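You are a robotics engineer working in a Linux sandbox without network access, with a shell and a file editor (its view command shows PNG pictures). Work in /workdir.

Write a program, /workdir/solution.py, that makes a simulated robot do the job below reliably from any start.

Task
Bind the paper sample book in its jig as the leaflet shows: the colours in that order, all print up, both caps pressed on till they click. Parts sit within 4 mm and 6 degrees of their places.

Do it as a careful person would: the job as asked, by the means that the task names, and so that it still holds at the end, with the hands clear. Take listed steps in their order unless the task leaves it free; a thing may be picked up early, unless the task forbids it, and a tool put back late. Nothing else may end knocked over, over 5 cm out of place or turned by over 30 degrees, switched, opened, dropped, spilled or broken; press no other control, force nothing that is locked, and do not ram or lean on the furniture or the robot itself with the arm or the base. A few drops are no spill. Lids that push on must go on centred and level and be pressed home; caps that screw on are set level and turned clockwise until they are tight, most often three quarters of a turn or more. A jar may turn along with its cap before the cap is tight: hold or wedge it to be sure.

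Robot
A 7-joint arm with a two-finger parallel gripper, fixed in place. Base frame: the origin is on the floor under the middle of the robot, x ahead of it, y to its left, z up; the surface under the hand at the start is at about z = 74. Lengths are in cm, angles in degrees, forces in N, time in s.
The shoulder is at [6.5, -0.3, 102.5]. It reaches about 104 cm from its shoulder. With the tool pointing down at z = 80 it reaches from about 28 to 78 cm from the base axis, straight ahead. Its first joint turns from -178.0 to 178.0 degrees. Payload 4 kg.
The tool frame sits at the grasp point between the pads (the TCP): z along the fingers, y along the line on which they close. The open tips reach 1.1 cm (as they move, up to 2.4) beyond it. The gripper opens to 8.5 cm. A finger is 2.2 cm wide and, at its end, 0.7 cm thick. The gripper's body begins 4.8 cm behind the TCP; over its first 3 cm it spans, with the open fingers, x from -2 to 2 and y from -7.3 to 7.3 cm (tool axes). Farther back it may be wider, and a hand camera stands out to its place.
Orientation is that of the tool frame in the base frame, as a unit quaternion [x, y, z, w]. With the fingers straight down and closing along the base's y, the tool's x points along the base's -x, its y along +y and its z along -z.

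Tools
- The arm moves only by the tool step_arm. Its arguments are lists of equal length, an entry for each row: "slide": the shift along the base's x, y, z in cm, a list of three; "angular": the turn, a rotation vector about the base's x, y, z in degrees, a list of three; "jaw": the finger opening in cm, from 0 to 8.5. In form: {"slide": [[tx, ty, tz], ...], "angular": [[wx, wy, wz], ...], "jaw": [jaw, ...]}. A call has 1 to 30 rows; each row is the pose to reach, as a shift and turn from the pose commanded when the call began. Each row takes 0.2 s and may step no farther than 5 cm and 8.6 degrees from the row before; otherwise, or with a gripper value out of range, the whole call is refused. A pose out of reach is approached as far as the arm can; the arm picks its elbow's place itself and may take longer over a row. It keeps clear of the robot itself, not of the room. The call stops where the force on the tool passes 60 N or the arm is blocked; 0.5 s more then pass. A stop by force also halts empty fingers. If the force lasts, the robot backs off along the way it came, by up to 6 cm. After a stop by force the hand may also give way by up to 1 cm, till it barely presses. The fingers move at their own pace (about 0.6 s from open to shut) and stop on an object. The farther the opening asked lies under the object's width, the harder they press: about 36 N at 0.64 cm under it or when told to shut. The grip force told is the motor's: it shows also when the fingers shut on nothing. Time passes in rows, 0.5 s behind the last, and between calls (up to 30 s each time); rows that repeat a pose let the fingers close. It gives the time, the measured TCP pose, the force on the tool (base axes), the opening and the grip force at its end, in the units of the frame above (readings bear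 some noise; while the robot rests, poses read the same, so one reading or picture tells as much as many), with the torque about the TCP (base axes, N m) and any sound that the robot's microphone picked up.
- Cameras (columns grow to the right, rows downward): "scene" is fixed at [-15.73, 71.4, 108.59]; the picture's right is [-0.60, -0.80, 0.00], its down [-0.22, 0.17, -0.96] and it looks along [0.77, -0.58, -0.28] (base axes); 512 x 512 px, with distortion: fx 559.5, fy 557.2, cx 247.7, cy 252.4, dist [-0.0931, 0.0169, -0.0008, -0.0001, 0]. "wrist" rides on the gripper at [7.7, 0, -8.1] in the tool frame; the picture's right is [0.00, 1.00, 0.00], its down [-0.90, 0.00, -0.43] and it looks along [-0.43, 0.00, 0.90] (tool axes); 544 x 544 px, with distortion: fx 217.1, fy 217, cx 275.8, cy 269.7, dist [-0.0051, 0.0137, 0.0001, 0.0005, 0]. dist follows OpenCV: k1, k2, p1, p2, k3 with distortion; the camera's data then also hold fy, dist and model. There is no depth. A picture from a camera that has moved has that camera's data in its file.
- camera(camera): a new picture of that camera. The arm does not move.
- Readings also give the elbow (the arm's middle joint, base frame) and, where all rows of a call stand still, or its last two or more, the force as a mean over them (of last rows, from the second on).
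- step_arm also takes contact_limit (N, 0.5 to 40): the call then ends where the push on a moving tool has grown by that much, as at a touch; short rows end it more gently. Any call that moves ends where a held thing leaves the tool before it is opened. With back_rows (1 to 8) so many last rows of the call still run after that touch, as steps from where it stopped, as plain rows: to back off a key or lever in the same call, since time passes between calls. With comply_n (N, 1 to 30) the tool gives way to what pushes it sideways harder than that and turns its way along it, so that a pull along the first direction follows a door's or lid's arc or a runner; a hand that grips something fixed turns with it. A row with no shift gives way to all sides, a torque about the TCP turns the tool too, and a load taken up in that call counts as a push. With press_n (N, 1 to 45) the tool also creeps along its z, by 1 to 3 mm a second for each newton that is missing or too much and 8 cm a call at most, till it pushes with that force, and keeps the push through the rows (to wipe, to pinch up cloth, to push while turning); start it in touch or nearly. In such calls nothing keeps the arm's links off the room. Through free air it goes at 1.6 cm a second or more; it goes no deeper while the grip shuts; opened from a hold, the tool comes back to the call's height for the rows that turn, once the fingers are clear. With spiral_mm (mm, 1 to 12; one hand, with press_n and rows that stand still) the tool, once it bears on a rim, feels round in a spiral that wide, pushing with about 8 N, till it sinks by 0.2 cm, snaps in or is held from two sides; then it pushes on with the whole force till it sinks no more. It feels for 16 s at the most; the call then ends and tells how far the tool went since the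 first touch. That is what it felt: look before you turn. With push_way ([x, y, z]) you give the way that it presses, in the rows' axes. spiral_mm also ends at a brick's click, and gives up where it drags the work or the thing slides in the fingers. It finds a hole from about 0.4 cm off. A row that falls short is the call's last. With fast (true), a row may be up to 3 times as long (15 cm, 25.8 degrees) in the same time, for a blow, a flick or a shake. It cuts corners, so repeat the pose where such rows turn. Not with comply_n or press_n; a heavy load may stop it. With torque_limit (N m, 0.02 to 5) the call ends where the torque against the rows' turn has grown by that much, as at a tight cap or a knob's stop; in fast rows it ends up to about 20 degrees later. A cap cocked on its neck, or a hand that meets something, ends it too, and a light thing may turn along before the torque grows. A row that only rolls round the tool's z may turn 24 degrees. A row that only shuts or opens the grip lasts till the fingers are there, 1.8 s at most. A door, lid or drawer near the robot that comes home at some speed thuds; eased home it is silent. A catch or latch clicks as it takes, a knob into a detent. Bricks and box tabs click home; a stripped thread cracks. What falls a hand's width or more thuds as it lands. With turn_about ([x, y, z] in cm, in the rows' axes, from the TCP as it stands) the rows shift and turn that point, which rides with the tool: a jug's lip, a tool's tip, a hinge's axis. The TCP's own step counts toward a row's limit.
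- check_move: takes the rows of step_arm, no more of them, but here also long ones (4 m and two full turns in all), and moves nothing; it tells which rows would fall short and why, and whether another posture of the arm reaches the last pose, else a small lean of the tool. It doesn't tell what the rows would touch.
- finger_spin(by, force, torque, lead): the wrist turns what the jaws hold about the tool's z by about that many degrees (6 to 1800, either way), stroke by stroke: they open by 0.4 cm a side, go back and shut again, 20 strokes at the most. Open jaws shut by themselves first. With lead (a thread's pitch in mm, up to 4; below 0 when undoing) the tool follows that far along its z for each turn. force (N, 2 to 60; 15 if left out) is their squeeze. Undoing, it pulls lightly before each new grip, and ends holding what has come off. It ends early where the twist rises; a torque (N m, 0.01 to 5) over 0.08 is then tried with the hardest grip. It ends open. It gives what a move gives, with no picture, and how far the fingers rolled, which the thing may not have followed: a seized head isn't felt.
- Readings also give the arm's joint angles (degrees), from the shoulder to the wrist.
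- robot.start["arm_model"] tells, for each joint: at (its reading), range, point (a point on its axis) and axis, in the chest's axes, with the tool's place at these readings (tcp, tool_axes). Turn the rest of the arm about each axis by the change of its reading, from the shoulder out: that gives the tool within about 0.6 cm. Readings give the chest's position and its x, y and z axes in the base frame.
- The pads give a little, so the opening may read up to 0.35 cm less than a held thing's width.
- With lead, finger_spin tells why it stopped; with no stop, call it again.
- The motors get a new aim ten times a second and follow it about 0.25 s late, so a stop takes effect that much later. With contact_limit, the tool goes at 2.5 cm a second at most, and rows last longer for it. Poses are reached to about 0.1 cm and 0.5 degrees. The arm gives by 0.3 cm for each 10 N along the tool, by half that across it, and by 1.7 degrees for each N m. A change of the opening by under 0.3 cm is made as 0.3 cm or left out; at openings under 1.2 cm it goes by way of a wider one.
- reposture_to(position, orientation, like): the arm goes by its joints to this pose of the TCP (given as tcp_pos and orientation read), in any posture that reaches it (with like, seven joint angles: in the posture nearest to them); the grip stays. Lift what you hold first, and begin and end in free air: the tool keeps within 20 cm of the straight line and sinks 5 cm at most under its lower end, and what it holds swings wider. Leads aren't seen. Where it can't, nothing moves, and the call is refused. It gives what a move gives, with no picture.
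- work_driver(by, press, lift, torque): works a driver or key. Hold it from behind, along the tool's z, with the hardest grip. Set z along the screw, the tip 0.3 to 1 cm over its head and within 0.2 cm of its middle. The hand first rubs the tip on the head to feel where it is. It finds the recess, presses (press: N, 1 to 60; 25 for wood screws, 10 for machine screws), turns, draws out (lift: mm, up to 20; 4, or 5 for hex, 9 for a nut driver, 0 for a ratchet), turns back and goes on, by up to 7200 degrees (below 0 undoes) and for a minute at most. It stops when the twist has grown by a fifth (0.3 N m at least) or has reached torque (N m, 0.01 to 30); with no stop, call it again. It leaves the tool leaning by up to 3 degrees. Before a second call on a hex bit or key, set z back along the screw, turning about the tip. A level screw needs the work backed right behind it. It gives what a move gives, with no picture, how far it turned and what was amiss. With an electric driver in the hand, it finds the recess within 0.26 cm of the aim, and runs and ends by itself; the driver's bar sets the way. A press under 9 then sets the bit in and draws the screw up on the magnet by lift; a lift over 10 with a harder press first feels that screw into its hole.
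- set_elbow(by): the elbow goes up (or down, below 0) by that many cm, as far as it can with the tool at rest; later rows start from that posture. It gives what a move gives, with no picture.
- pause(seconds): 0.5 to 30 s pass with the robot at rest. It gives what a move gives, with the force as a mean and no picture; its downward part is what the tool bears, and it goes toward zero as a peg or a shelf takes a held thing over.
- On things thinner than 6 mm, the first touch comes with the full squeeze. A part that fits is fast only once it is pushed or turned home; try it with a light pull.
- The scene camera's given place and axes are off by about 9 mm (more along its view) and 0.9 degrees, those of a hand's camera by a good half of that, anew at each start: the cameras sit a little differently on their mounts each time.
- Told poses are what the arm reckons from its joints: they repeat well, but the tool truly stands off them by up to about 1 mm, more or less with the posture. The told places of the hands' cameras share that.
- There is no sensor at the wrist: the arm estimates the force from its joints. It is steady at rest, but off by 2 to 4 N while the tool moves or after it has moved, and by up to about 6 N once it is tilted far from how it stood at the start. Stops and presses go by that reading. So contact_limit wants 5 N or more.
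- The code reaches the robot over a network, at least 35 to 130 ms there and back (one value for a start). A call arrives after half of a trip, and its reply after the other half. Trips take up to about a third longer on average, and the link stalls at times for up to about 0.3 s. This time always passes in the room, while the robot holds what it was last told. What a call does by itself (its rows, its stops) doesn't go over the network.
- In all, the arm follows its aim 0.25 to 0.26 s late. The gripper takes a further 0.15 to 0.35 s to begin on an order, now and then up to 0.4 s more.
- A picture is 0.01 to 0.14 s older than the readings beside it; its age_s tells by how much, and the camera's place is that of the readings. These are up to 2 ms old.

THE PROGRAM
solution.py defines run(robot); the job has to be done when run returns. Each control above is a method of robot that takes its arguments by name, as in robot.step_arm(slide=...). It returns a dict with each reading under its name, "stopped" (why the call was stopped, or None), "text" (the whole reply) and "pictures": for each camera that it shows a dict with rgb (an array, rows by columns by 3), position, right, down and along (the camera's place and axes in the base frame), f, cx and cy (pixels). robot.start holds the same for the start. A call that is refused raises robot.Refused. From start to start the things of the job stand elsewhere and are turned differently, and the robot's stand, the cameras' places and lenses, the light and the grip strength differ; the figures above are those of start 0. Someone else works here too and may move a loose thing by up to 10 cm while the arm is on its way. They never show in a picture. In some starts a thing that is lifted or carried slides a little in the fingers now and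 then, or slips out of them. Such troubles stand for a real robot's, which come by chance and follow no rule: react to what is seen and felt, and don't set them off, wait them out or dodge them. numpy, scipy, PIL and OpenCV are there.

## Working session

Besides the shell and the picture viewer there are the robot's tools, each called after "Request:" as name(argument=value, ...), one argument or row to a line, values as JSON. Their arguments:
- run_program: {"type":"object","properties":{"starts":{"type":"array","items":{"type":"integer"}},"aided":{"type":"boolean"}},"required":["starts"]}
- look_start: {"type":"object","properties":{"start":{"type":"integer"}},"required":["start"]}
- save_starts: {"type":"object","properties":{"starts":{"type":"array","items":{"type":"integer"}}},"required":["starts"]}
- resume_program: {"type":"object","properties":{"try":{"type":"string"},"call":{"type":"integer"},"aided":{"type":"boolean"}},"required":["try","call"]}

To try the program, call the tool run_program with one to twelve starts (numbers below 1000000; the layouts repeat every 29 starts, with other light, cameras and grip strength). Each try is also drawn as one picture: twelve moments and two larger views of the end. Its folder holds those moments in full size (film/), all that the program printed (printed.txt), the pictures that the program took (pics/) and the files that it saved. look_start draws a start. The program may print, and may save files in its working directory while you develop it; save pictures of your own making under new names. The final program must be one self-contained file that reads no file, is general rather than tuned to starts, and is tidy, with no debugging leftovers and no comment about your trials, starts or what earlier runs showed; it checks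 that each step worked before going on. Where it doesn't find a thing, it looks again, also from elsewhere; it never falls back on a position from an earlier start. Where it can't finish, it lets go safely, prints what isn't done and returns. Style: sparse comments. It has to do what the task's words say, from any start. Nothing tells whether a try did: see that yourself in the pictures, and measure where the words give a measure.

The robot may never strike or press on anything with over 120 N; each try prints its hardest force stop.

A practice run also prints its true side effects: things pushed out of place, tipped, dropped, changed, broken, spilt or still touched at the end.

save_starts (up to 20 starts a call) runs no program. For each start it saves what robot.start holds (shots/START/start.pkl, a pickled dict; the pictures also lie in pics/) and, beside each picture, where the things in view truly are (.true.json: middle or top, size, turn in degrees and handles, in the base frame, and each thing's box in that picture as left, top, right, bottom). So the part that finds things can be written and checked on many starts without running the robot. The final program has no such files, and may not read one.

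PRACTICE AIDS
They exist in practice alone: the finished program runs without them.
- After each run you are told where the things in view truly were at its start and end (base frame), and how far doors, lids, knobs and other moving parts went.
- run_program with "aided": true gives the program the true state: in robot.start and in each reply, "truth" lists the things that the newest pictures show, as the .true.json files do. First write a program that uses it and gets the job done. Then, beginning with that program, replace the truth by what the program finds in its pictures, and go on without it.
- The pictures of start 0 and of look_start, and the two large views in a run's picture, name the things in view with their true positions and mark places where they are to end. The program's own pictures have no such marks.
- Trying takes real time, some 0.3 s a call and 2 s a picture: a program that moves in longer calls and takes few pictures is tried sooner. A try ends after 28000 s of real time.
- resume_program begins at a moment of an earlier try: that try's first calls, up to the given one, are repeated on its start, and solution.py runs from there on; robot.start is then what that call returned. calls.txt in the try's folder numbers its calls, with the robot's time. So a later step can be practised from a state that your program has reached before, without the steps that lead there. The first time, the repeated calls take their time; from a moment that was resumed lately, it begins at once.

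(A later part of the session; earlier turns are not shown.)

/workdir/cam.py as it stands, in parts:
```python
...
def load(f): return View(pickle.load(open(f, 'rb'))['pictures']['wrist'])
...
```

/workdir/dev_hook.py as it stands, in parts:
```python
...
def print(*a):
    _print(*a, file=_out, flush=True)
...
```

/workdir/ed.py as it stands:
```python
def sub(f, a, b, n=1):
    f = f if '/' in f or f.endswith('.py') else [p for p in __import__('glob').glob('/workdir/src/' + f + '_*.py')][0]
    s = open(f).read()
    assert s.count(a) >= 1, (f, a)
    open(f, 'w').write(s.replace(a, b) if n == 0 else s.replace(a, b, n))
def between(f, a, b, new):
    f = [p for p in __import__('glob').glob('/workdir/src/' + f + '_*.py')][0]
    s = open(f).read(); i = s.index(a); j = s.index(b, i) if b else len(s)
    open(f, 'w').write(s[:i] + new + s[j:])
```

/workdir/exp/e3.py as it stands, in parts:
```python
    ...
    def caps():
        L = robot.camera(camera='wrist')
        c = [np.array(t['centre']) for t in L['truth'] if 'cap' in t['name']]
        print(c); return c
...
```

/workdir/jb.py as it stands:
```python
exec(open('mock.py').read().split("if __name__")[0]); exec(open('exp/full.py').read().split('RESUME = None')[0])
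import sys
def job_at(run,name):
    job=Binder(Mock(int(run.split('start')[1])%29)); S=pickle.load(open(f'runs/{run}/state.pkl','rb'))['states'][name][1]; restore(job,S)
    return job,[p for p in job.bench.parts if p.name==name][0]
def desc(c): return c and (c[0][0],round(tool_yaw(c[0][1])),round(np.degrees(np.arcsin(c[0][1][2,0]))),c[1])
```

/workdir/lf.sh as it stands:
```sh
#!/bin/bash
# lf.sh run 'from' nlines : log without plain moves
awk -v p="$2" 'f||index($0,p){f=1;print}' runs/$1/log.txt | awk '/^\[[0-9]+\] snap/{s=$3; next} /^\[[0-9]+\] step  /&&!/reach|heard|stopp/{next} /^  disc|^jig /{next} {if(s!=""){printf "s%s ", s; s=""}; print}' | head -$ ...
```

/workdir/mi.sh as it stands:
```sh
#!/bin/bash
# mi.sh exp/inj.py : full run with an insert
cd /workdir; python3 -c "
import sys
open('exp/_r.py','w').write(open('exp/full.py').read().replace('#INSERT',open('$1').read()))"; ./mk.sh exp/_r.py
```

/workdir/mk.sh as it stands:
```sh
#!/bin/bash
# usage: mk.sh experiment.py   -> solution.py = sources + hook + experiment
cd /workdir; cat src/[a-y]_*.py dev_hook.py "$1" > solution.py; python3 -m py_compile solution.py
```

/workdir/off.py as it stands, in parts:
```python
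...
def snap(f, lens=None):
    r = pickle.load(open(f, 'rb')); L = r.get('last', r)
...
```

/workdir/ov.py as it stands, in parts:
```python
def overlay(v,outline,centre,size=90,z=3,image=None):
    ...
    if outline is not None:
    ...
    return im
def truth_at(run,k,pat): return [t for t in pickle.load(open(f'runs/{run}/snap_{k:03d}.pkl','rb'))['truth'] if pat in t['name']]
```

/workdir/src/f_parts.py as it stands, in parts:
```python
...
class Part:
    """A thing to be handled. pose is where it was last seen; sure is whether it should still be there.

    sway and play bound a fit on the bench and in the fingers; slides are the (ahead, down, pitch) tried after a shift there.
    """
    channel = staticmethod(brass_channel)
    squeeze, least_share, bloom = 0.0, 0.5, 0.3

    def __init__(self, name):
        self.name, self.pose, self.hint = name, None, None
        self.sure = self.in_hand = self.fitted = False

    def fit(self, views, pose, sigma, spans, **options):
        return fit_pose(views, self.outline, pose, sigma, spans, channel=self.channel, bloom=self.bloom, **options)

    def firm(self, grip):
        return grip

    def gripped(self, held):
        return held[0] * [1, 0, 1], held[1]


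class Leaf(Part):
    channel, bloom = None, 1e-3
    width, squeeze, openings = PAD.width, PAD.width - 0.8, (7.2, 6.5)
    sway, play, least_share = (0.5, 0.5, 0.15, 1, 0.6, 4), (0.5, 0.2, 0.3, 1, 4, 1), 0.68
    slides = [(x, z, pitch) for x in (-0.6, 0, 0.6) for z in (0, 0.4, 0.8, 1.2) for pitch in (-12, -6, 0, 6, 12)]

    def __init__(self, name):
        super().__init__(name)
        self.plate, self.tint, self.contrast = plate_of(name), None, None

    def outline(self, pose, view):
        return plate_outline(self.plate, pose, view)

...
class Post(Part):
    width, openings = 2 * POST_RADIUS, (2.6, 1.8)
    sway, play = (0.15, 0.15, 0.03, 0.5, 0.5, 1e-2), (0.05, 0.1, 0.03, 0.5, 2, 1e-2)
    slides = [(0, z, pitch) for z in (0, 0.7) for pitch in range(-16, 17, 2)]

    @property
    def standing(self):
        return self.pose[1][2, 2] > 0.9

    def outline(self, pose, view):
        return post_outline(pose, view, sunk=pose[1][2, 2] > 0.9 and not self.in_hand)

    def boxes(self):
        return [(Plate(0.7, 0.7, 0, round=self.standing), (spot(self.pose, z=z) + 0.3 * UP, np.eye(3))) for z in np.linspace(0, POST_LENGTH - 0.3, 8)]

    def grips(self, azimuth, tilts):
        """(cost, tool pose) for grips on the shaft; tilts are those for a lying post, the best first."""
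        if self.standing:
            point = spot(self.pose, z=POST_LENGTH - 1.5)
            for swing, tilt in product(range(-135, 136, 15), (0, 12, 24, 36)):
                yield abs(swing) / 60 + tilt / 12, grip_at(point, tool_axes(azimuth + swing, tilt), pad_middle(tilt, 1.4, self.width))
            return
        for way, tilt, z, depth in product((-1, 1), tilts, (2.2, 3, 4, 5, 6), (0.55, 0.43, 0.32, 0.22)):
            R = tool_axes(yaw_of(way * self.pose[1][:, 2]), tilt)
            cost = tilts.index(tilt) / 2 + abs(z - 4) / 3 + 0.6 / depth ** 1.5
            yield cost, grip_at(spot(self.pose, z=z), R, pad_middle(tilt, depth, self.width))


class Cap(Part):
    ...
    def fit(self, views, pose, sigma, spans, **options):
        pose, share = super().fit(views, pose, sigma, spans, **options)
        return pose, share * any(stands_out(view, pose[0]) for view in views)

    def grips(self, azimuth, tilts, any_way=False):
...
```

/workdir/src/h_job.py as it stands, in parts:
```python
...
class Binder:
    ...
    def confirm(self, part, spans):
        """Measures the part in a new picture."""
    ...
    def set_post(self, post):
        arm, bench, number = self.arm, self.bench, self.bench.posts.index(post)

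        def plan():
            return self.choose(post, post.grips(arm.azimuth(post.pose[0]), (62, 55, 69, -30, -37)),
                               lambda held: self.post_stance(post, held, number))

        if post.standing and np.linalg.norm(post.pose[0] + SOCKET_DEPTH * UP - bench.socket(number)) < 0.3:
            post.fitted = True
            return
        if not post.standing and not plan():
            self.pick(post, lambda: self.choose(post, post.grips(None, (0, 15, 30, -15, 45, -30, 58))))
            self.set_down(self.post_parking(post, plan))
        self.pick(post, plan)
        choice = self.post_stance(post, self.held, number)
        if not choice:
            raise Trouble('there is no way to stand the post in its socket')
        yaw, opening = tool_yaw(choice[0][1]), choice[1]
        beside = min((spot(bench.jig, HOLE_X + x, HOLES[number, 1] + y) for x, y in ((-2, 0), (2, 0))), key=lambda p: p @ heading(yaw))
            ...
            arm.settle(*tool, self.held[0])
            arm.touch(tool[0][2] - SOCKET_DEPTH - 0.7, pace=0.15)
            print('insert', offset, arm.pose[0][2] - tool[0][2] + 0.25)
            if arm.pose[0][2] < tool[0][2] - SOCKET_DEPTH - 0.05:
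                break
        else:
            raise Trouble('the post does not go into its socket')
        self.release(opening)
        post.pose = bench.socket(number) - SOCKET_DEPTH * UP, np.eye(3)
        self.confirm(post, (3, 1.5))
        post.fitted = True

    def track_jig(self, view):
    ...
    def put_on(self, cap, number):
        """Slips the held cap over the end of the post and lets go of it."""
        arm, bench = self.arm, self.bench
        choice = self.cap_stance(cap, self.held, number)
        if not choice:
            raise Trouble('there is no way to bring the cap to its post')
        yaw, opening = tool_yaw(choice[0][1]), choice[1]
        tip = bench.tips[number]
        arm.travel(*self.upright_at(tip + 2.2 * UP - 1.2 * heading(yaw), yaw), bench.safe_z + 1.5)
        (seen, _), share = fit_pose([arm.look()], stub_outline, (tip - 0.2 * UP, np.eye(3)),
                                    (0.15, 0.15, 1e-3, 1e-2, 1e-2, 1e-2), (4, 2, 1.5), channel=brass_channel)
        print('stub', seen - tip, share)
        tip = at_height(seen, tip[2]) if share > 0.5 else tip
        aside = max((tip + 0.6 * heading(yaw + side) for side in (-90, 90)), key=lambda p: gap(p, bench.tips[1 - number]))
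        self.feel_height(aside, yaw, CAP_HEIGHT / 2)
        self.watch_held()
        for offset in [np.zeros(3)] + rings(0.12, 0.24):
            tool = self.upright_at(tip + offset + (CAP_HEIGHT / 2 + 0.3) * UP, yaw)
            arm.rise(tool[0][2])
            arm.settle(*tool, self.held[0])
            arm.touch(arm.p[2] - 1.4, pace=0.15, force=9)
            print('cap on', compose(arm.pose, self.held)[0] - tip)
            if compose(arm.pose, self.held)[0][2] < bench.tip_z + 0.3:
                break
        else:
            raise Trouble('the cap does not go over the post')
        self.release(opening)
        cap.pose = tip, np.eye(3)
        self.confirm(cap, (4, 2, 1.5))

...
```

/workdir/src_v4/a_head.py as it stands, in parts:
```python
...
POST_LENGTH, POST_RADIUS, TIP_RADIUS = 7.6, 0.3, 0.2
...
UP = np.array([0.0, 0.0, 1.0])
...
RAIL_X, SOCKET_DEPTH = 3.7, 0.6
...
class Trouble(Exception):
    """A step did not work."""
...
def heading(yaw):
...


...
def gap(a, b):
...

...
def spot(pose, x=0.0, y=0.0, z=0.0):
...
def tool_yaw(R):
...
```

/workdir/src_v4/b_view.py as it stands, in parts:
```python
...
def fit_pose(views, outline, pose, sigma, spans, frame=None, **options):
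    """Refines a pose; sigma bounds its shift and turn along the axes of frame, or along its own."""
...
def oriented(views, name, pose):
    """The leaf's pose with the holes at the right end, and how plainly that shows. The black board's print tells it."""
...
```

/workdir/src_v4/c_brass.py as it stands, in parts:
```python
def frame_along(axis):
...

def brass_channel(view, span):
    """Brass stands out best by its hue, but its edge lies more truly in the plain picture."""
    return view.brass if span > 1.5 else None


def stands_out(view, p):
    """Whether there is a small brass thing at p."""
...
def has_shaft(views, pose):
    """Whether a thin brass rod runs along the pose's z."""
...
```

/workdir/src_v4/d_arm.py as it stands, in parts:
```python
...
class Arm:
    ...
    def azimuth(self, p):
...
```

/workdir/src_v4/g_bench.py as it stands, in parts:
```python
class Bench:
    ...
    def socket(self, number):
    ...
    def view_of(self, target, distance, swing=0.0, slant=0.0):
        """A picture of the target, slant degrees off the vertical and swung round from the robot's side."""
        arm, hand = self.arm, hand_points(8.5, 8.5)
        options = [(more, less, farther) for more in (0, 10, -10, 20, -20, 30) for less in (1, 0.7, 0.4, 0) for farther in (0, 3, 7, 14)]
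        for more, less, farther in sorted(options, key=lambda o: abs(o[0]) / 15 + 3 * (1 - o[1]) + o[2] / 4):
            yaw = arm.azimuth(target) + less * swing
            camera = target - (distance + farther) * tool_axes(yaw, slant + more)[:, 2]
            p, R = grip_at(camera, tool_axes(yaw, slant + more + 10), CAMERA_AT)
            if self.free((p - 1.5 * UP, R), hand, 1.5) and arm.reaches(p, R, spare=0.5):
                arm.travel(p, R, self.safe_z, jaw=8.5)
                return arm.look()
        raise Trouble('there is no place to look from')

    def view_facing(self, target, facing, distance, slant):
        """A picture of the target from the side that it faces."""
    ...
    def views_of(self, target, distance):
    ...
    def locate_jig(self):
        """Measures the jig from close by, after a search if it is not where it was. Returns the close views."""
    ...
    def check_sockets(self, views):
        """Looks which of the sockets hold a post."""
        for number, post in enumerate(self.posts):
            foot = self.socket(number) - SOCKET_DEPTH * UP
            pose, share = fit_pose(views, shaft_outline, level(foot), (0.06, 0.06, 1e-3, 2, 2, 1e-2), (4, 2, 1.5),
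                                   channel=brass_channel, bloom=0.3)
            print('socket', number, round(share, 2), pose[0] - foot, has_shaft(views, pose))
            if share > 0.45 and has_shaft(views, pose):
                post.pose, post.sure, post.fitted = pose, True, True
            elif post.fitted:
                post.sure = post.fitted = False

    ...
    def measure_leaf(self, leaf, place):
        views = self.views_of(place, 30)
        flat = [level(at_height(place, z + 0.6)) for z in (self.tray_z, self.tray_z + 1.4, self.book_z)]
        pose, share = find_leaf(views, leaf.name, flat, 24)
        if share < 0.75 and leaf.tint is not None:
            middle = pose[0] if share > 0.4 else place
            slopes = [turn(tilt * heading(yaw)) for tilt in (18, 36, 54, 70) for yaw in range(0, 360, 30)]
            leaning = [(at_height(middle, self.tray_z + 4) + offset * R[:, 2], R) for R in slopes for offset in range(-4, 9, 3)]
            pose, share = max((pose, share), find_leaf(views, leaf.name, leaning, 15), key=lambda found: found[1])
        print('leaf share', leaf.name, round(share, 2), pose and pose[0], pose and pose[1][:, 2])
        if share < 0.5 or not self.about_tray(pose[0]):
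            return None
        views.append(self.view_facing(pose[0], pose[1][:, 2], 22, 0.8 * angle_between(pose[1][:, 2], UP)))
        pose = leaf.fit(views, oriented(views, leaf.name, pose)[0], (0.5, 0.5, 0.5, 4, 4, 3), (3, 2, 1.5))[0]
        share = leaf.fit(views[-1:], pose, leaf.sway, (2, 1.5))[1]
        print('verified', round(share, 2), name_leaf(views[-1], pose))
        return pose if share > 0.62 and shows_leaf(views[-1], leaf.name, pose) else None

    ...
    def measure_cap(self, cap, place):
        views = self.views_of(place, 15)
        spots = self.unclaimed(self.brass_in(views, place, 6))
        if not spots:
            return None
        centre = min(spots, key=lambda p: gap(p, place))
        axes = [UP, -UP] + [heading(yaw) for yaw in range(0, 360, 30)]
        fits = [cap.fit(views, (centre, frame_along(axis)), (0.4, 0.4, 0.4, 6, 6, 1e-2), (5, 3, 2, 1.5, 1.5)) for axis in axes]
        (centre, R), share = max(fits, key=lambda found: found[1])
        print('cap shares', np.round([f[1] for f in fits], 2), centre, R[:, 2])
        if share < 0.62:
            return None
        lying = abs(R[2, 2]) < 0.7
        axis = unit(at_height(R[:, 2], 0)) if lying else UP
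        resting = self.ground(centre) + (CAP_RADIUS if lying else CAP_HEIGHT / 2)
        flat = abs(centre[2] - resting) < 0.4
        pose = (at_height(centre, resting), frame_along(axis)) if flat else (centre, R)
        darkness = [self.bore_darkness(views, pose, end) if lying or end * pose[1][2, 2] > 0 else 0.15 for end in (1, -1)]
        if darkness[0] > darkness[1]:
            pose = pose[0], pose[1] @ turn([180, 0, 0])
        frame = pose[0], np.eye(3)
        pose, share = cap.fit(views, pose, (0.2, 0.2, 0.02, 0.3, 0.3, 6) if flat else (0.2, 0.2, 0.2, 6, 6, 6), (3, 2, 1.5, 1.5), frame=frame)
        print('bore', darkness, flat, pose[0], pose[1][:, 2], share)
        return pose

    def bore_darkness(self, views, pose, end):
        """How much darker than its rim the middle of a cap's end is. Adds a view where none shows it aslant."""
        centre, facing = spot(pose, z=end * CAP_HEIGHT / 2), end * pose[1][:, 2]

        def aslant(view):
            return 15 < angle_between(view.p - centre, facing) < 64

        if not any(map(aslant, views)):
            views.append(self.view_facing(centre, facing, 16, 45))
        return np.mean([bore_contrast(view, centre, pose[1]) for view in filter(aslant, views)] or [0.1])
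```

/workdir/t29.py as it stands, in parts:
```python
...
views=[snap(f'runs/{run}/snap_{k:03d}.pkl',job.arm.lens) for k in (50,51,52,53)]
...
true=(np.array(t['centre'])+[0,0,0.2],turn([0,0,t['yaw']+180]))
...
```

View /workdir/v/a.png

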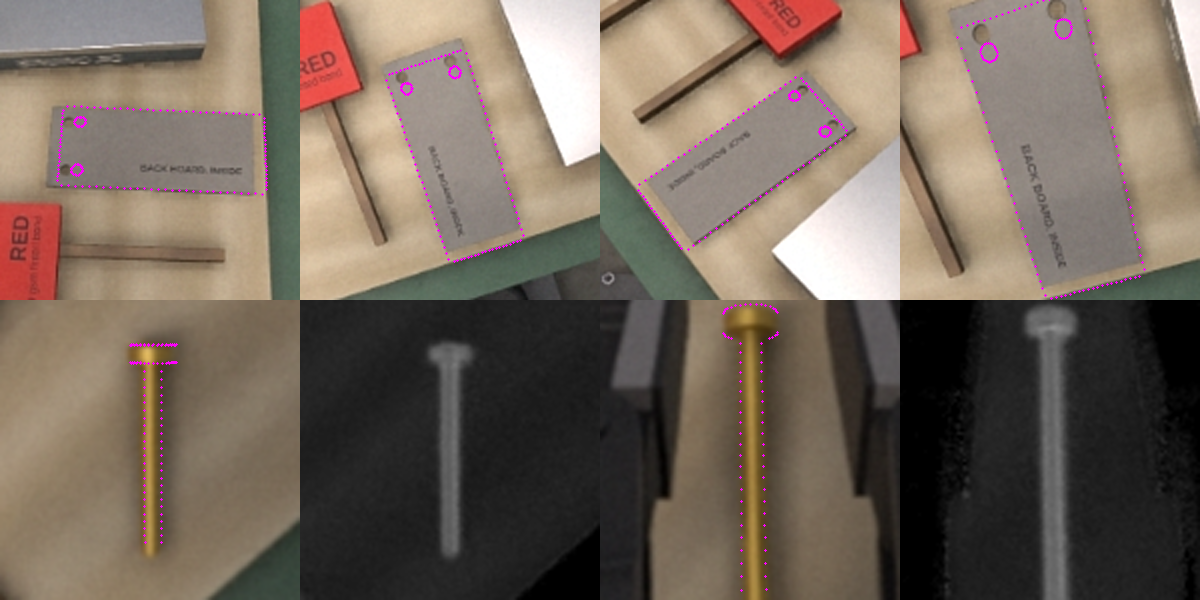

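```bash
cd /workdir && python3 - <<'E'
from ed import *
sub('c','''def brass_channel(view, span):
    """Brass stands out best by its hue, but its edge lies more truly in the plain picture."""
    return view.brass if span > 1.5 else None
''','''def by_hue(view, span):
    return view.brass


def by_hue_first(view, span):
    """Brass stands out best by its hue, but its edge lies more truly in the plain picture."""
    return view.brass if span > 1.5 else None
''')
sub('g','brass_channel','by_hue_first',0); sub('h','brass_channel','by_hue_first',0)
sub('f',"""    channel = staticmethod(brass_channel)
""","")
sub('f',"""    def fit(self, views, pose, sigma, spans, **options):
        return fit_pose(views, self.outline, pose, sigma, spans, channel=self.channel, bloom""","""    def channel(self, pose):
        return by_hue_first

    def fit(self, views, pose, sigma, spans, **options):
        return fit_pose(views, self.outline, pose, sigma, spans, channel=self.channel(pose), bloom""")
sub('f',"    channel, bloom = None, 1e-3\n","    bloom = 1e-3\n")
sub('f',"""    def outline(self, pose, view):
        return plate_outline""","""    def channel(self, pose):
        return None

    def outline(self, pose, view):
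        return plate_outline""")
sub('f',"""    def outline(self, pose, view):
        return post_outline""","""    def channel(self, pose):
        \"\"\"In the plain picture, the edges of a lying post are lost in its shadow.\"\"\"
        return by_hue_first if self.in_hand or pose[1][2, 2] > 0.9 else by_hue

    def outline(self, pose, view):
        return post_outline""")
sub('g',"""        pose = leaf.fit(views, oriented(views, leaf.name, pose)[0], (0.5, 0.5, 0.5, 4, 4, 3), (3, 2, 1.5))[0]
        share = leaf.fit(views[-1:], pose, leaf.sway, (2, 1.5))[1]
""","""        starts = [oriented(views, leaf.name, (spot(pose, x, y), pose[1]))[0] for x in np.linspace(-1.5, 1.5, 7) for y in (-0.6, 0, 0.6)]
        pose = max((leaf.fit(views, start, (0.5, 0.5, 0.5, 4, 4, 3), (3, 2, 1.5)) for start in starts), key=lambda found: found[1])[0]
        share = leaf.fit(views[-1:], pose, leaf.sway, (2, 1.5))[1]
""")
E
cat >> t29.py <<'E'
run='026_start23'; print(b.measure_leaf(leaf,true[0]))
E
python3 t29.py | tail -7; python3 t23.py 022_start5 023_start10 023_start19 023_start7 024_start10 024_start13 026_start39 2>&1 | cut -c1-220; grep -H -B1 '^held.*post' runs/0[12]*/log.txt | grep -A1 searched | grep -v '^--' | sed -E 's/runs.//; s/.log.txt//' | paste - - | cut -c1-170 | tail -30
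```

```text
0.7964199372700282 0.7964192254202707 [69.57  3.24 76.  ]
0.7121212121212122 0.7272727272727273 [69.56  3.25 75.88]
leaf share grey 0.75 [38.6  17.93 75.5 ] [ 0.   -0.01  1.  ]
verified 0.86 ('grey', np.float64(0.10091850824346066))
(array([39.13, 18.48, 75.52]), array([[ 0.71, -0.7 , -0.01],
       [ 0.7 ,  0.71, -0.  ],
       [ 0.01, -0.  ,  1.  ]]))
Traceback (most recent call last):
  File "/workdir/t23.py", line 14, in <module>
    for run,n,S,p,t in cases(sys.argv[1:]):
                       ~~~~~^^^^^^^^^^^^^^
  File "/workdir/t23.py", line 6, in cases
    S=pickle.load(open(f'runs/{run}/state.pkl','rb')); n=None; seen=[]
                  ~~~~^^^^^^^^^^^^^^^^^^^^^^^^^^^^^^
FileNotFoundError: [Errno 2] No such file or directory: 'runs/022_start5/state.pkl'
014_start8-  searched 0.62 0.66	014_start8:held first post [-0.1   0.04  7.14] [-0.04  0.09  0.  ] [-0.16 -0.43 -0.  ] 0.62
014_start8-  searched 0.71 0.71	014_start8:held second post [-0.18 -0.04  7.16] [-0.06 -0.02  0.  ] [ 0.01 -0.66  0.  ] 0.71
015_start0-  searched 0.74 0.79	015_start0:held first post [0.05 0.05 7.18] [-0.    0.05  0.01] [ 0.11 -0.03 -0.  ] 0.74
015_start0-  searched 0.77 0.8	015_start0:held second post [-0.03  0.03  7.13] [-0.09  0.03  0.  ] [ 0.16 -0.87  0.  ] 0.77
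015_start5-  searched 0.66 0.82	015_start5:held first post [ 0.79 -0.    7.07] [ 0.76 -0.   -0.06] [-0.05  8.1  -0.  ] 0.82
015_start5-  searched 0.36 1.0	015_start5:held first post [-0.11 -0.02  7.14] [-0.9  -0.02  0.06] [ 0.14 -9.69 -0.01] 1.0
015_start5-  searched 0.69 0.85	015_start5:held second post [-0.3   0.    7.15] [-0.23  0.   -0.01] [ 0.61 -2.73 -0.03] 0.85
015_start8-  searched 0.61 0.84	015_start8:held first post [0.61 0.05 7.1 ] [ 0.61  0.05 -0.04] [-0.33  6.56 -0.02] 0.84
015_start8-  searched 0.5 1.0	015_start8:held first post [-0.08  0.03  7.15] [-0.69 -0.02  0.05] [ 0.17 -7.68 -0.02] 1.0
015_start8-  searched 0.72 0.75	015_start8:held second post [-0.12  0.01  7.17] [-0.08  0.01  0.  ] [-0.17 -0.76 -0.  ] 0.72
018_start11-  searched 0.69 0.69	018_start11:held first post [-0.06 -0.05  7.16] [-0.02 -0.05  0.  ] [-0.41 -0.17 -0.  ] 0.69
018_start11-  searched 0.73 0.73	018_start11:held first post [-0.08 -0.02  7.19] [-0.02  0.02  0.  ] [ 0.01 -0.18 -0.  ] 0.73
018_start12-  searched 0.52 0.54	018_start12:held second post [-0.96  0.03  7.22] [0.28 0.03 0.06] [-0.05  2.73 -0.  ] 0.52
018_start16-  searched 0.78 0.86	018_start16:held first post [-0.08  0.05  7.23] [0.08 0.02 0.01] [-0.04  0.84 -0.  ] 0.78
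018_start16-  searched 0.78 0.78	018_start16:held second post [0.04 0.06 7.12] [ 0.09 -0.02  0.01] [0.19 0.94 0.  ] 0.78
018_start6-  searched 0.66 0.68	018_start6:held first post [-0.1   0.04  7.12] [-0.09  0.04  0.  ] [ 0.35 -0.83  0.  ] 0.66
018_start6-  searched 0.73 0.74	018_start6:held first post [-0.2   0.06  7.19] [-0.09  0.02  0.  ] [-0.05 -0.94 -0.  ] 0.73
018_start6-  searched 0.71 0.76	018_start6:held second post [-0.21  0.03  7.13] [-0.16  0.03 -0.  ] [ 0.12 -1.62  0.  ] 0.71
021_start12-  searched 0.52 0.97	021_start12:held first post [-1.4   0.12  7.27] [-0.01  0.02 -0.  ] [ 0.72 -0.22  0.15] 0.97
022_start25-  searched 0.51 0.77	022_start25:held second post [ 0.51 -0.06  7.83] [ 0.55 -0.06  0.69] [ 0.06  5.2  -0.01] 0.77
023_start10-  searched 0.7 1.0	023_start10:held first post [-1.98  0.09  7.69] [-0.64  0.09  0.54] [-0.06 -4.76 -0.01] 1.0
023_start10-  searched 0.79 1.0	023_start10:held first post [ 1.74 -0.01  5.  ] [ 0.17 -0.01 -0.09] [-0.01  3.26  0.01] 1.0
023_start13-  searched 0.79 0.87	023_start13:held first post [-0.09 -0.01  7.22] [-0.02  0.    0.  ] [ 0.25 -0.19  0.  ] 0.79
023_start19-  searched 0.67 0.92	023_start19:held first post [-0.8  -0.09  8.33] [-0.74  0.06  0.65] [-0.47 -6.31 -0.02] 0.92
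024_start10-  searched 0.78 0.91	024_start10:held first post [-0.55  0.08  7.89] [-0.44  0.06  0.68] [-0.13 -3.83 -0.01] 0.91
024_start19-  searched 0.75 0.79	024_start19:held first post [-0.38 -0.1   7.14] [-0.47 -0.1  -0.02] [-0.18 -4.61  0.02] 0.75
024_start21-  searched 0.55 0.8	024_start21:held second post [ 0.22 -0.11  7.83] [ 0.2  -0.11  0.7 ] [0.03 1.81 0.01] 0.8
026_start20-  searched 0.79 0.83	026_start20:held first post [-0.29 -0.01  7.17] [-0.03 -0.03 -0.  ] [ 0.09 -0.31  0.  ] 0.79
026_start23-  searched 0.78 0.83	026_start23:held first post [-0.09  0.09  7.19] [-0.03  0.   -0.  ] [ 0.14 -0.32  0.  ] 0.78
026_start39-  searched 0.77 0.86	026_start39:held second post [-0.31 -0.08  7.93] [-0.36 -0.04  0.69] [ 0.04 -2.9  -0.01] 0.86
```

```bash
cd /workdir && python3 - <<'E'
from ed import *
sub('f',"slides = [(0, z, pitch) for z in (0, 0.7) for pitch in range(-16, 17, 2)]","slides = [(0, 0, pitch) for pitch in range(-16, 17, 2)]")
sub('h',"""        post.pose = bench.socket(number) - SOCKET_DEPTH * UP, np.eye(3)
        self.confirm(post, (3, 1.5))
        post.fitted = True
""","""        bench.check_sockets(bench.locate_jig())
        if not post.fitted:
            raise Trouble('the post does not stand in its socket')
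""")
sub('g',"if share > 0.45 and has_shaft(views, pose):","if share > 0.5 and has_shaft(views, pose) and max(gap(foot, spot(pose, z=z)) for z in (0, POST_LENGTH)) < 0.35:")
sub('g',"pose[0] - foot, has_shaft(views, pose))","pose[0] - foot, spot(pose, z=POST_LENGTH) - foot, has_shaft(views, pose))")
sub('h',"""        if post.standing and np.linalg.norm(post.pose[0] + SOCKET_DEPTH * UP - bench.socket(number)) < 0.3:
            post.fitted = True
            return
""","")
E
python3 t23.py 023_start10 023_start19 023_start7 024_start10 024_start13 026_start39 2>&1 | cut -c1-220; ./lf.sh 026_start22 '=== begin second cap' 50 200
```

```text
023_start10 41 [44.4, 26.2, 77.7] 90 (array([ 0.57, -3.04,  3.42]), np.float64(0.5)) [0.   0.88 0.9 ] 0.6
023_start10 48 [44.9, 25.3, 77.7] 90 (array([-0.64, -1.94,  3.43]), np.float64(0.8)) [0.   0.85 0.87] 0.6
023_start10 55 [44.9, 25.2, 77.7] 90 (array([-1.44, -1.37,  2.85]), np.float64(1.7)) [0.   0.84 0.83] 0.6
023_start19 103 [32.6, 22.5, 76.9] 113 (array([-0.13,  0.15, -0.08]), np.float64(113.4)) [0.   0.68 0.71 0.71 0.71 0.71 0.33 0.4 ] 1.8
023_start19 108 [32.6, 22.5, 76.9] 113 (array([-0.09,  0.22, -0.12]), np.float64(114.0)) [0.   0.67 0.69 0.69 0.69 0.68 0.2  0.18] 1.3
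023_start19 123 [32.7, 22.9, 76.9] 113 (array([-0.15,  0.15, -0.1 ]), np.float64(114.4)) [0.   0.67 0.72 0.72 0.72 0.71 0.45 0.45] 1.2
023_start19 128 [32.7, 23.0, 76.9] 113 (array([-0.16,  0.2 , -0.08]), np.float64(114.4)) [0.   0.68 0.71 0.71 0.71 0.72 0.22 0.44] 1.2
024_start10 37 [35.1, 25.0, 76.3] 124 (array([-0.19, -0.  , -0.02]), np.float64(123.4)) [0.   0.76 0.75 0.75] 0.6
024_start10 45 [50.3, 24.4, 78.0] 94 (array([ 0.08,  0.06, -0.07]), np.float64(94.1)) [0.   0.88 0.87] 0.6
024_start13 29 [59.0, 3.1, 75.8] 94 (array([ 0.02,  0.06, -0.03]), np.float64(94.1)) [0.  0.9 0.9 0.9 0.9 0.9] 0.6
024_start13 45 [52.9, 13.0, 78.0] 94 (array([-0.09,  0.04, -0.06]), np.float64(94.1)) [0.   0.31 0.86 0.86 0.87 0.86] 0.6
026_start39 63 [38.0, 25.8, 77.7] 90 (array([ 2.78, -1.08,  2.8 ]), np.float64(0.8)) [0.   0.67 0.66 0.66 0.66 0.74 0.72 0.46] 2.2
026_start39 68 [65.9, 3.1, 75.8] 94 (array([-0.13, -0.03, -0.06]), np.float64(94.1)) [0.   0.79 0.79 0.79 0.79 0.79] 0.6
026_start39 75 [65.9, 3.1, 75.8] 94 (array([-0.13, -0.03, -0.05]), np.float64(94.1)) [0.   0.79 0.79 0.79 0.8  0.8 ] 0.6
=== begin second cap 536
s121 cap shares [0.64 0.62 0.6  0.63 0.56 0.64 0.59 0.66 0.76 0.6  0.54 0.51 0.61 0.5 ] [60.53  9.72 75.84] [-1.   -0.    0.01]
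second cap: there is no place to look from
s124 === begin second cap 554
s127 cap shares [0.67 0.64 0.62 0.62 0.57 0.45 0.57 0.62 0.68 0.65 0.6  0.49 0.57 0.61] [60.55  9.7  75.82] [-1.   -0.01  0.01]
second cap: there is no place to look from
s130 === begin second cap 572
s133 cap shares [0.72 0.69 0.65 0.66 0.6  0.59 0.44 0.62 0.72 0.59 0.52 0.53 0.53 0.57] [60.52  9.73 75.89] [-1.   -0.02  0.04]
second cap: there is no place to look from
s136 === begin second cap 590
s139 cap shares [0.7  0.71 0.61 0.63 0.61 0.59 0.48 0.65 0.66 0.61 0.57 0.55 0.52 0.56] [60.61  9.69 75.63] [-0.01  0.03 -1.  ]
bore [(-0.39381993), 0.15] True [60.62  9.7  75.8 ] [ 0. -0.  1.] 0.6916666666666667
s140 confirm second cap [60.57  9.72 75.8 ] [-0.04  0.03  0.  ] [-0.36 -0.09  0.  ] 0.9
s141 confirm second cap [60.57  9.74 75.8 ] [-0.01  0.02  0.  ] [-0.06 -0.04  0.  ] 0.0
second cap: the second cap is not where it was
s144 === begin second cap 614
s147 cap shares [0.42 0.47 0.39 0.43 0.55 0.57 0.57 0.44 0.68 0.65 0.45 0.38 0.31 0.  ] [67.1  15.52 75.75] [-1.   -0.04  0.03]
s149 bore [(0.1), (0.1)] True [67.2  15.46 75.94] [-1.   -0.07  0.  ] 0.57
s150 confirm second cap [67.2  15.46 75.88] [ 0.   -0.   -0.07] [ 0.01 -0.11  0.48] 0.7
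s151 confirm second cap [67.2  15.45 75.78] [ 0.   -0.01 -0.1 ] [ 0.02 -0.19 -0.04] 0.82
[639] {cl: 8} 922.2 [67.21, 15.41, 77.54] yaw 5.0 tilt -0.3 F [0.5, -0.7, 0.0] w 3.16 0.1 q-38,67  
[645] {cl: 6} 933.8 [47.73, 35.66, 77.62] yaw 45.0 tilt -0.6 F [0.1, 0.4, 1.2] w 1.6 37.6 q-31,53 STOP 9 
s154 cap shares [0.87 0.88 0.52 0.59 0.68 0.62 0.57 0.5  0.57 0.52 0.56 0.62 0.59 0.55] [47.79 35.72 75.6 ] [-0.06  0.01 -1.  ]
bore [(-0.5260637), 0.15] True [47.81 35.72 75.78] [ 0. -0.  1.] 0.9
s155 confirm second cap [47.75 35.72 75.78] [-0.07  0.    0.  ] [-0.53 -0.43  0.  ] 0.9
s156 confirm second cap [47.73 35.72 75.79] [-0.01 -0.01  0.  ] [-0.19 -0.25  0.  ] 0.88
[667] {cl: 8} 966.1 [47.73, 35.77, 77.81] yaw 40.4 tilt 0.1 F [-2.2, -1.2, 0.2] w 3.16 0.0 q-27,51  
s157 stub [ 0.05  0.01 -0.2 ] 1.0
[675] {cl: 6} 978.2 [62.21, 23.01, 87.05] yaw -22.0 tilt 0.4 F [0.8, 1.3, -0.6] w 1.6 37.9 q-35,73 STOP 10 
felt [ 0.11 -0.01  0.03]
s158 held second cap [0.   0.1  2.07] [0.05 0.1  0.  ] [-0.   -0.03 -0.  ] 0.87
[680] {cl: 9} 984.1 [62.39, 23.68, 86.41] yaw -22.5 tilt 0.4 F [-3.2, 0.0, 6.2] w 1.6 37.5 q-35,73  
cap on [ 0.07 -0.   -0.04]
s159 confirm second cap [62.28 23.59 84.38] [-0.02  0.01  0.  ] [-0.28  0.01  0.  ] 1.0
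[687] {cl: 10} 995.1 [62.3, 23.63, 87.37] yaw 29.5 tilt 0.1 F [-2.3, 0.5, 2.6] w 0.0 27.9 q-25,71 STOP 9 
cap top 0.5425989111843705 False
[688] {cl: 20} 998.5 [62.34, 23.64, 87.27] yaw 29.5 tilt 0.4 F [-1.1, 0.2, 1.3] w 0.0 27.5 q-25,70 STOP 14 ['heard: snap']
pressed 20 True [62.34 23.64 87.27]
=== done second cap
s160 square [0.08 0.   0.  ] [ 0.   -0.01 -0.06] 1.0
finished
lens [-0.21  0.14 -1.23  0.34 -0.04  0.22  0.07 -0.03  0.07] floor 73.97740108881563
```

```bash
cd /workdir && cat > t30.py <<'E'
exec(open('jb.py').read()); exec(open('ov.py').read())
run='026_start22'; S=pickle.load(open(f'runs/{run}/state.pkl','rb'))
rows=[]
for ks in ((119,120,121),(145,146,147)):
    t=[t for t in truth_at(run,ks[1],'cap') if t['centre'][2]<80][0]; print(t)
    vs=[snap(f'runs/{run}/snap_{k:03d}.pkl',S['lens']) for k in ks]
    c=np.array(t['centre'])
    rows.append(np.hstack([overlay(v,None,c,25,4) for v in vs]+[overlay(v,None,c,25,4,v.brass) for v in vs]))
cv2.imwrite('v/a.png',np.vstack(rows))
E
python3 t30.py
```

```text
{'name': 'brass post cap', 'centre': [60.7, 9.8, 75.8], 'size': [1.6, 1.6, 1.2], 'yaw': -125.0, 'tilt': 0, 'foot_top_z': [75.2, 76.4]}
{'name': 'brass post cap', 'centre': [67.4, 15.5, 75.8], 'size': [1.6, 1.6, 1.2], 'yaw': -131.0, 'tilt': 0, 'foot_top_z': [75.2, 76.4]}
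```

View /workdir/v/a.png

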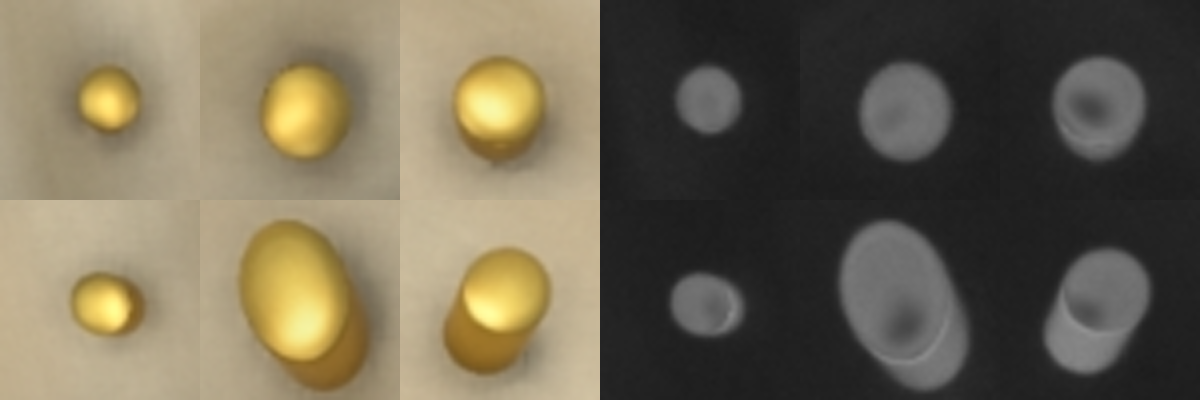

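```bash
cd /workdir && cat > t31.py <<'E'
exec(open('jb.py').read()); exec(open('ov.py').read())
import re
from multiprocessing import Pool
cv2.setNumThreads(1)
def cases():
  for d in sorted(glob.glob('runs/01[6-9]_*')+glob.glob('runs/02*')):
    run=d[5:]
    if not os.path.exists(d+'/state.pkl'): continue
    n=None
    for line in open(d+'/log.txt'):
        m=re.match(r'\[\d+\] snap (\d+)',line)
        if m: n=int(m[1])
        if line.startswith('cap shares'):
            p=np.array(re.findall(r'\[([^]]*)\]',line)[1].split(),float)
            T=[t for t in truth_at(run,n,'cap') if gap(t['centre'],p)<1.5]
            if T and 'tilt' in T[0]: yield run,n,p,T[0]
def one(c):
    run,n,p,t=c; S=pickle.load(open(f'runs/{run}/state.pkl','rb'))
    vs=[snap(f'runs/{run}/snap_{k:03d}.pkl',S['lens']) for k in (n-2,n-1,n)]
    cap=Cap('c'); out=[]
    for ch,spans in ((by_hue_first,(5,3,2,1.5,1.5)),(by_hue,(5,3,2,1.5,1.5))):
        cap.channel=lambda pose: ch
        axes = [UP, -UP] + [heading(yaw) for yaw in range(0, 360, 30)]
        fits = [cap.fit(vs, (p, frame_along(axis)), (0.4, 0.4, 0.4, 6, 6, 1e-2), spans) for axis in axes]
        best=max(fits,key=lambda f:f[1])
        out+=[max(f[1] for f in fits[:2]),max(f[1] for f in fits[2:]),*(best[0][0]-t['centre'])]
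    return run,n,t['tilt'],t['centre'][2],np.array(out)
if __name__=='__main__':
    with Pool(2) as P: R=P.map(one,list(cases()))
    pickle.dump(R,open('v/caps.pkl','wb'))
    up=np.array([r[4] for r in R if r[2]<20 or r[2]>160]); print(len(up))
    for o in (0,5):
        d=up[:,o]-up[:,o+1]; print('upright: margin',np.percentile(d,[0,5,25,50]),'share',np.percentile(up[:,o],[0,5,25,50]),'err sd',up[:,o+2:o+5].std(0),up[:,o+2:o+5].mean(0))
    for r in R:
        if 20<r[2]<160 or r[4][5]-r[4][6]<0.08: print(r[0],r[1],r[2],r[3],r[4][[0,1]],r[4][5:])
E
OMP_NUM_THREADS=1 timeout 570 python3 t31.py
```

```text
103
upright: margin [-0.09  0.03  0.18  0.21] share [0.62 0.7  0.82 0.86] err sd [0.07 0.08 0.14] [-0.01 -0.02 -0.02]
upright: margin [-0.    0.14  0.24  0.28] share [0.59 0.75 0.88 0.93] err sd [0.06 0.08 0.15] [-0.01 -0.02  0.01]
016_start5 8 86 76.0 [0.51 0.88] [ 0.5   0.77  0.17 -0.09  0.13]
017_start8 3 90 74.8 [0.42 0.9 ] [ 0.53  0.99  0.12 -0.01 -0.02]
017_start8 9 90 76.0 [0.55 0.93] [ 0.53  0.9   0.14 -0.03 -0.02]
018_start11 97 90 74.8 [0.4  0.79] [ 0.59  0.92 -0.04  0.08  0.04]
018_start16 101 180 74.6 [0.85 0.55] [ 0.59  0.59 -0.03 -0.13  0.39]
018_start16 106 86 76.0 [0.52 0.88] [ 0.47  0.91 -0.   -0.11 -0.01]
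018_start6 117 88 74.8 [0.45 0.8 ] [ 0.62  0.95 -0.07 -0.06 -0.03]
019_start6 8 86 76.0 [0.57 0.87] [ 0.48  0.88 -0.08 -0.06 -0.04]
020_start28 109 86 74.8 [0.62 0.79] [ 0.68  0.84  0.01  0.09 -0.16]
020_start28 113 86 74.8 [0.62 0.78] [0.62 0.83 0.05 0.13 0.02]
020_start28 117 86 74.8 [0.64 0.78] [ 0.62  0.87 -0.01  0.05 -0.11]
020_start28 121 86 74.8 [0.66 0.85] [ 0.64  0.84 -0.    0.06 -0.07]
020_start28 125 86 74.8 [0.64 0.81] [ 0.64  0.88 -0.02  0.06 -0.09]
021_start28 110 86 74.8 [0.64 0.78] [0.62 0.88 0.07 0.13 0.04]
021_start28 116 88 76.0 [0.47 1.  ] [0.52 0.97 0.03 0.11 0.08]
021_start28 122 86 76.0 [0.57 0.94] [ 0.51  0.89 -0.03  0.04  0.  ]
021_start5 101 86 74.8 [0.49 0.78] [ 0.57  0.8  -0.02  0.04  0.19]
021_start5 120 86 76.0 [0.55 0.82] [ 0.48  0.84  0.2  -0.11  0.1 ]
021_start5 132 86 76.0 [0.53 0.89] [ 0.56  0.85  0.16 -0.13  0.12]
023_start8 149 90 74.8 [0.42 0.93] [0.52 0.99 0.13 0.03 0.01]
023_start8 154 90 74.8 [0.38 0.85] [ 0.51  0.97  0.12  0.02 -0.  ]
023_start8 160 90 76.0 [0.56 0.94] [0.53 0.86 0.11 0.03 0.02]
023_start8 178 86 76.0 [0.57 0.99] [0.54 0.93 0.03 0.04 0.02]
024_start13 243 86 76.0 [0.63 0.91] [ 0.6   0.88 -0.12  0.03  0.  ]
```

```bash
cd /workdir && python3 - <<'E'
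from ed import *
sub('f',"""        pose, share = super().fit(views, pose, sigma, spans, **options)
        return pose, share * any(stands_out(view, pose[0]) for view in views)
""","""        \"\"\"Shadows and highlights hide parts of a cap's outline, in hue others than in the plain picture.\"\"\"
        plain = super().fit(views, pose, sigma, spans, **options)
        hue = fit_pose(views, self.outline, pose, sigma, spans, channel=by_hue, bloom=self.bloom, **options)
        pose = hue[0] if hue[1] > plain[1] + 0.1 else plain[0]
        return pose, (plain[1] + hue[1]) / 2 * any(stands_out(view, pose[0]) for view in views)
""")
sub('g',"""        centre = min(spots, key=lambda p: gap(p, place))
""","""        centre = min(spots, key=lambda p: gap(p, place))
        if gap(centre, place) > 2:
            views = self.views_of(centre, 15)
""")
sub('g',"""        if not any(map(aslant, views)):
            views.append(self.view_facing(centre, facing, 16, 45))
""","""        if not any(map(aslant, views)):
            views.append(self.view_facing(centre, facing, 16, 45))
""")
between('g',"        options = [(more, less, farther)","            yaw = arm.azimuth","""        options = product((0, 10, -10, 20, -20, 30, 45, 60), (1, 0.7, 0.4, 0), (0, 3, 7, 14))
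        for more, less, farther in sorted(options, key=lambda o: abs(o[0]) / 15 + 3 * (1 - o[1]) + o[2] / 4):
""")
E
cat > t32.py <<'E'
exec(open('jb.py').read())
job,cap=job_at('026_start22','second cap'); b=job.bench; arm=job.arm
arm.look=lambda: None
arm.travel=lambda p,R,z,jaw: out.append((p.round(),round(tool_yaw(R)),round(np.degrees(np.arcsin(R[2,0])))))
for c in ([60.6,9.7,75.8],[84,-9,75.8],[40,20,75.8],[50,10,74.6]):
  for yaw in range(0,360,45):
    out=[]
    try: b.view_facing(np.array(c),heading(yaw),16,45)
    except Trouble as t: out.append(t)
    print(c,yaw,out)
E
python3 t32.py
```

```text
[60.6, 9.7, 75.8] 0 [(array([59., 10., 85.]), 0, -25)]
[60.6, 9.7, 75.8] 45 [(array([60.,  9., 85.]), 45, -25)]
[60.6, 9.7, 75.8] 90 [(array([61.,  8., 85.]), 90, -25)]
[60.6, 9.7, 75.8] 135 [(array([47., 23., 86.]), -45, 55)]
[60.6, 9.7, 75.8] 180 [Trouble('there is no place to look from')]
[60.6, 9.7, 75.8] 225 [(array([54.,  3., 78.]), 45, 45)]
[60.6, 9.7, 75.8] 270 [(array([61., -2., 78.]), 90, 55)]
[60.6, 9.7, 75.8] 315 [(array([61.,  9., 85.]), -45, -35)]
[84, -9, 75.8] 0 [(array([78., -9., 82.]), 0, 10)]
[84, -9, 75.8] 45 [(array([ 79., -12.,  82.]), 30, 10)]
[84, -9, 75.8] 90 [(array([80., -1., 79.]), -65, 35)]
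[84, -9, 75.8] 135 [(array([76., -1., 78.]), -45, 55)]
[84, -9, 75.8] 180 [(array([73., -9., 78.]), 0, 55)]
[84, -9, 75.8] 225 [(array([ 76., -17.,  78.]), 45, 55)]
[84, -9, 75.8] 270 [(array([ 74., -15.,  78.]), 32, 55)]
[84, -9, 75.8] 315 [(array([80., -5., 82.]), -45, 10)]
[40, 20, 75.8] 0 [(array([40., 20., 85.]), 0, -35)]
[40, 20, 75.8] 45 [(array([40., 20., 85.]), 45, -35)]
[40, 20, 75.8] 90 [(array([40., 20., 85.]), 90, -35)]
[40, 20, 75.8] 135 [(array([34., 26., 79.]), -45, 35)]
[40, 20, 75.8] 180 [(array([19., 20., 79.]), 0, 75)]
[40, 20, 75.8] 225 [Trouble('there is no place to look from')]
[40, 20, 75.8] 270 [(array([40., 11., 78.]), 90, 45)]
[40, 20, 75.8] 315 [(array([40., 20., 85.]), -45, -35)]
[50, 10, 74.6] 0 [(array([49., 10., 84.]), 0, -25)]
[50, 10, 74.6] 45 [(array([49.,  9., 84.]), 45, -25)]
[50, 10, 74.6] 90 [(array([50.,  9., 84.]), 90, -25)]
[50, 10, 74.6] 135 [(array([40., 20., 80.]), -45, 55)]
[50, 10, 74.6] 180 [Trouble('there is no place to look from')]
[50, 10, 74.6] 225 [(array([35., -5., 78.]), 45, 75)]
[50, 10, 74.6] 270 [(array([50., -1., 77.]), 90, 55)]
[50, 10, 74.6] 315 [(array([50., 10., 84.]), -45, -35)]
```

```bash
cd /workdir && python3 - <<'E'
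from ed import *
between('g',"        options = product((0, 10","            camera = target","""        options = product((0, 10, -10, 20, -20, 30, -30, 45, -45, 60), (0, 20, -20, 40, -40, 70, -70, 110, -110), (0, 3, 7, 14))
        for more, aside, farther in sorted(options, key=lambda o: abs(o[0]) / 15 + abs(o[1]) / 30 + abs(swing + o[1]) / 200 + o[2] / 4):
            yaw = arm.azimuth(target) + swing + aside
""")
E
python3 t32.py | grep -E ' (180|225|0) '; cat exp/inj.py; cat > exp/inj2.py <<'E'
INJECT, MOST = {'Post': 0.25, 'Leaf': 0.3, 'Cap': 0.35}, 1
E
./mi.sh exp/inj2.py
```

```text
[60.6, 9.7, 75.8] 0 [(array([59., 10., 85.]), 0, -25)]
[60.6, 9.7, 75.8] 180 [(array([53.,  7., 79.]), 20, 35)]
[60.6, 9.7, 75.8] 225 [(array([54.,  3., 78.]), 45, 45)]
[84, -9, 75.8] 0 [(array([78., -9., 82.]), 0, 10)]
[84, -9, 75.8] 180 [(array([73., -9., 78.]), 0, 55)]
[84, -9, 75.8] 225 [(array([ 76., -17.,  78.]), 45, 55)]
[40, 20, 75.8] 0 [(array([40., 20., 85.]), 0, -35)]
[40, 20, 75.8] 180 [(array([29., 24., 78.]), -20, 55)]
[40, 20, 75.8] 225 [(array([39., 11., 78.]), 85, 45)]
[50, 10, 74.6] 0 [(array([49., 10., 84.]), 0, -25)]
[50, 10, 74.6] 180 [(array([43., 13., 79.]), -20, 25)]
[50, 10, 74.6] 225 [(array([45., -0., 77.]), 65, 55)]
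INJECT, MOST = {'Post': 0.8, 'Leaf': 0.35, 'Cap': 0.8}, 1
```

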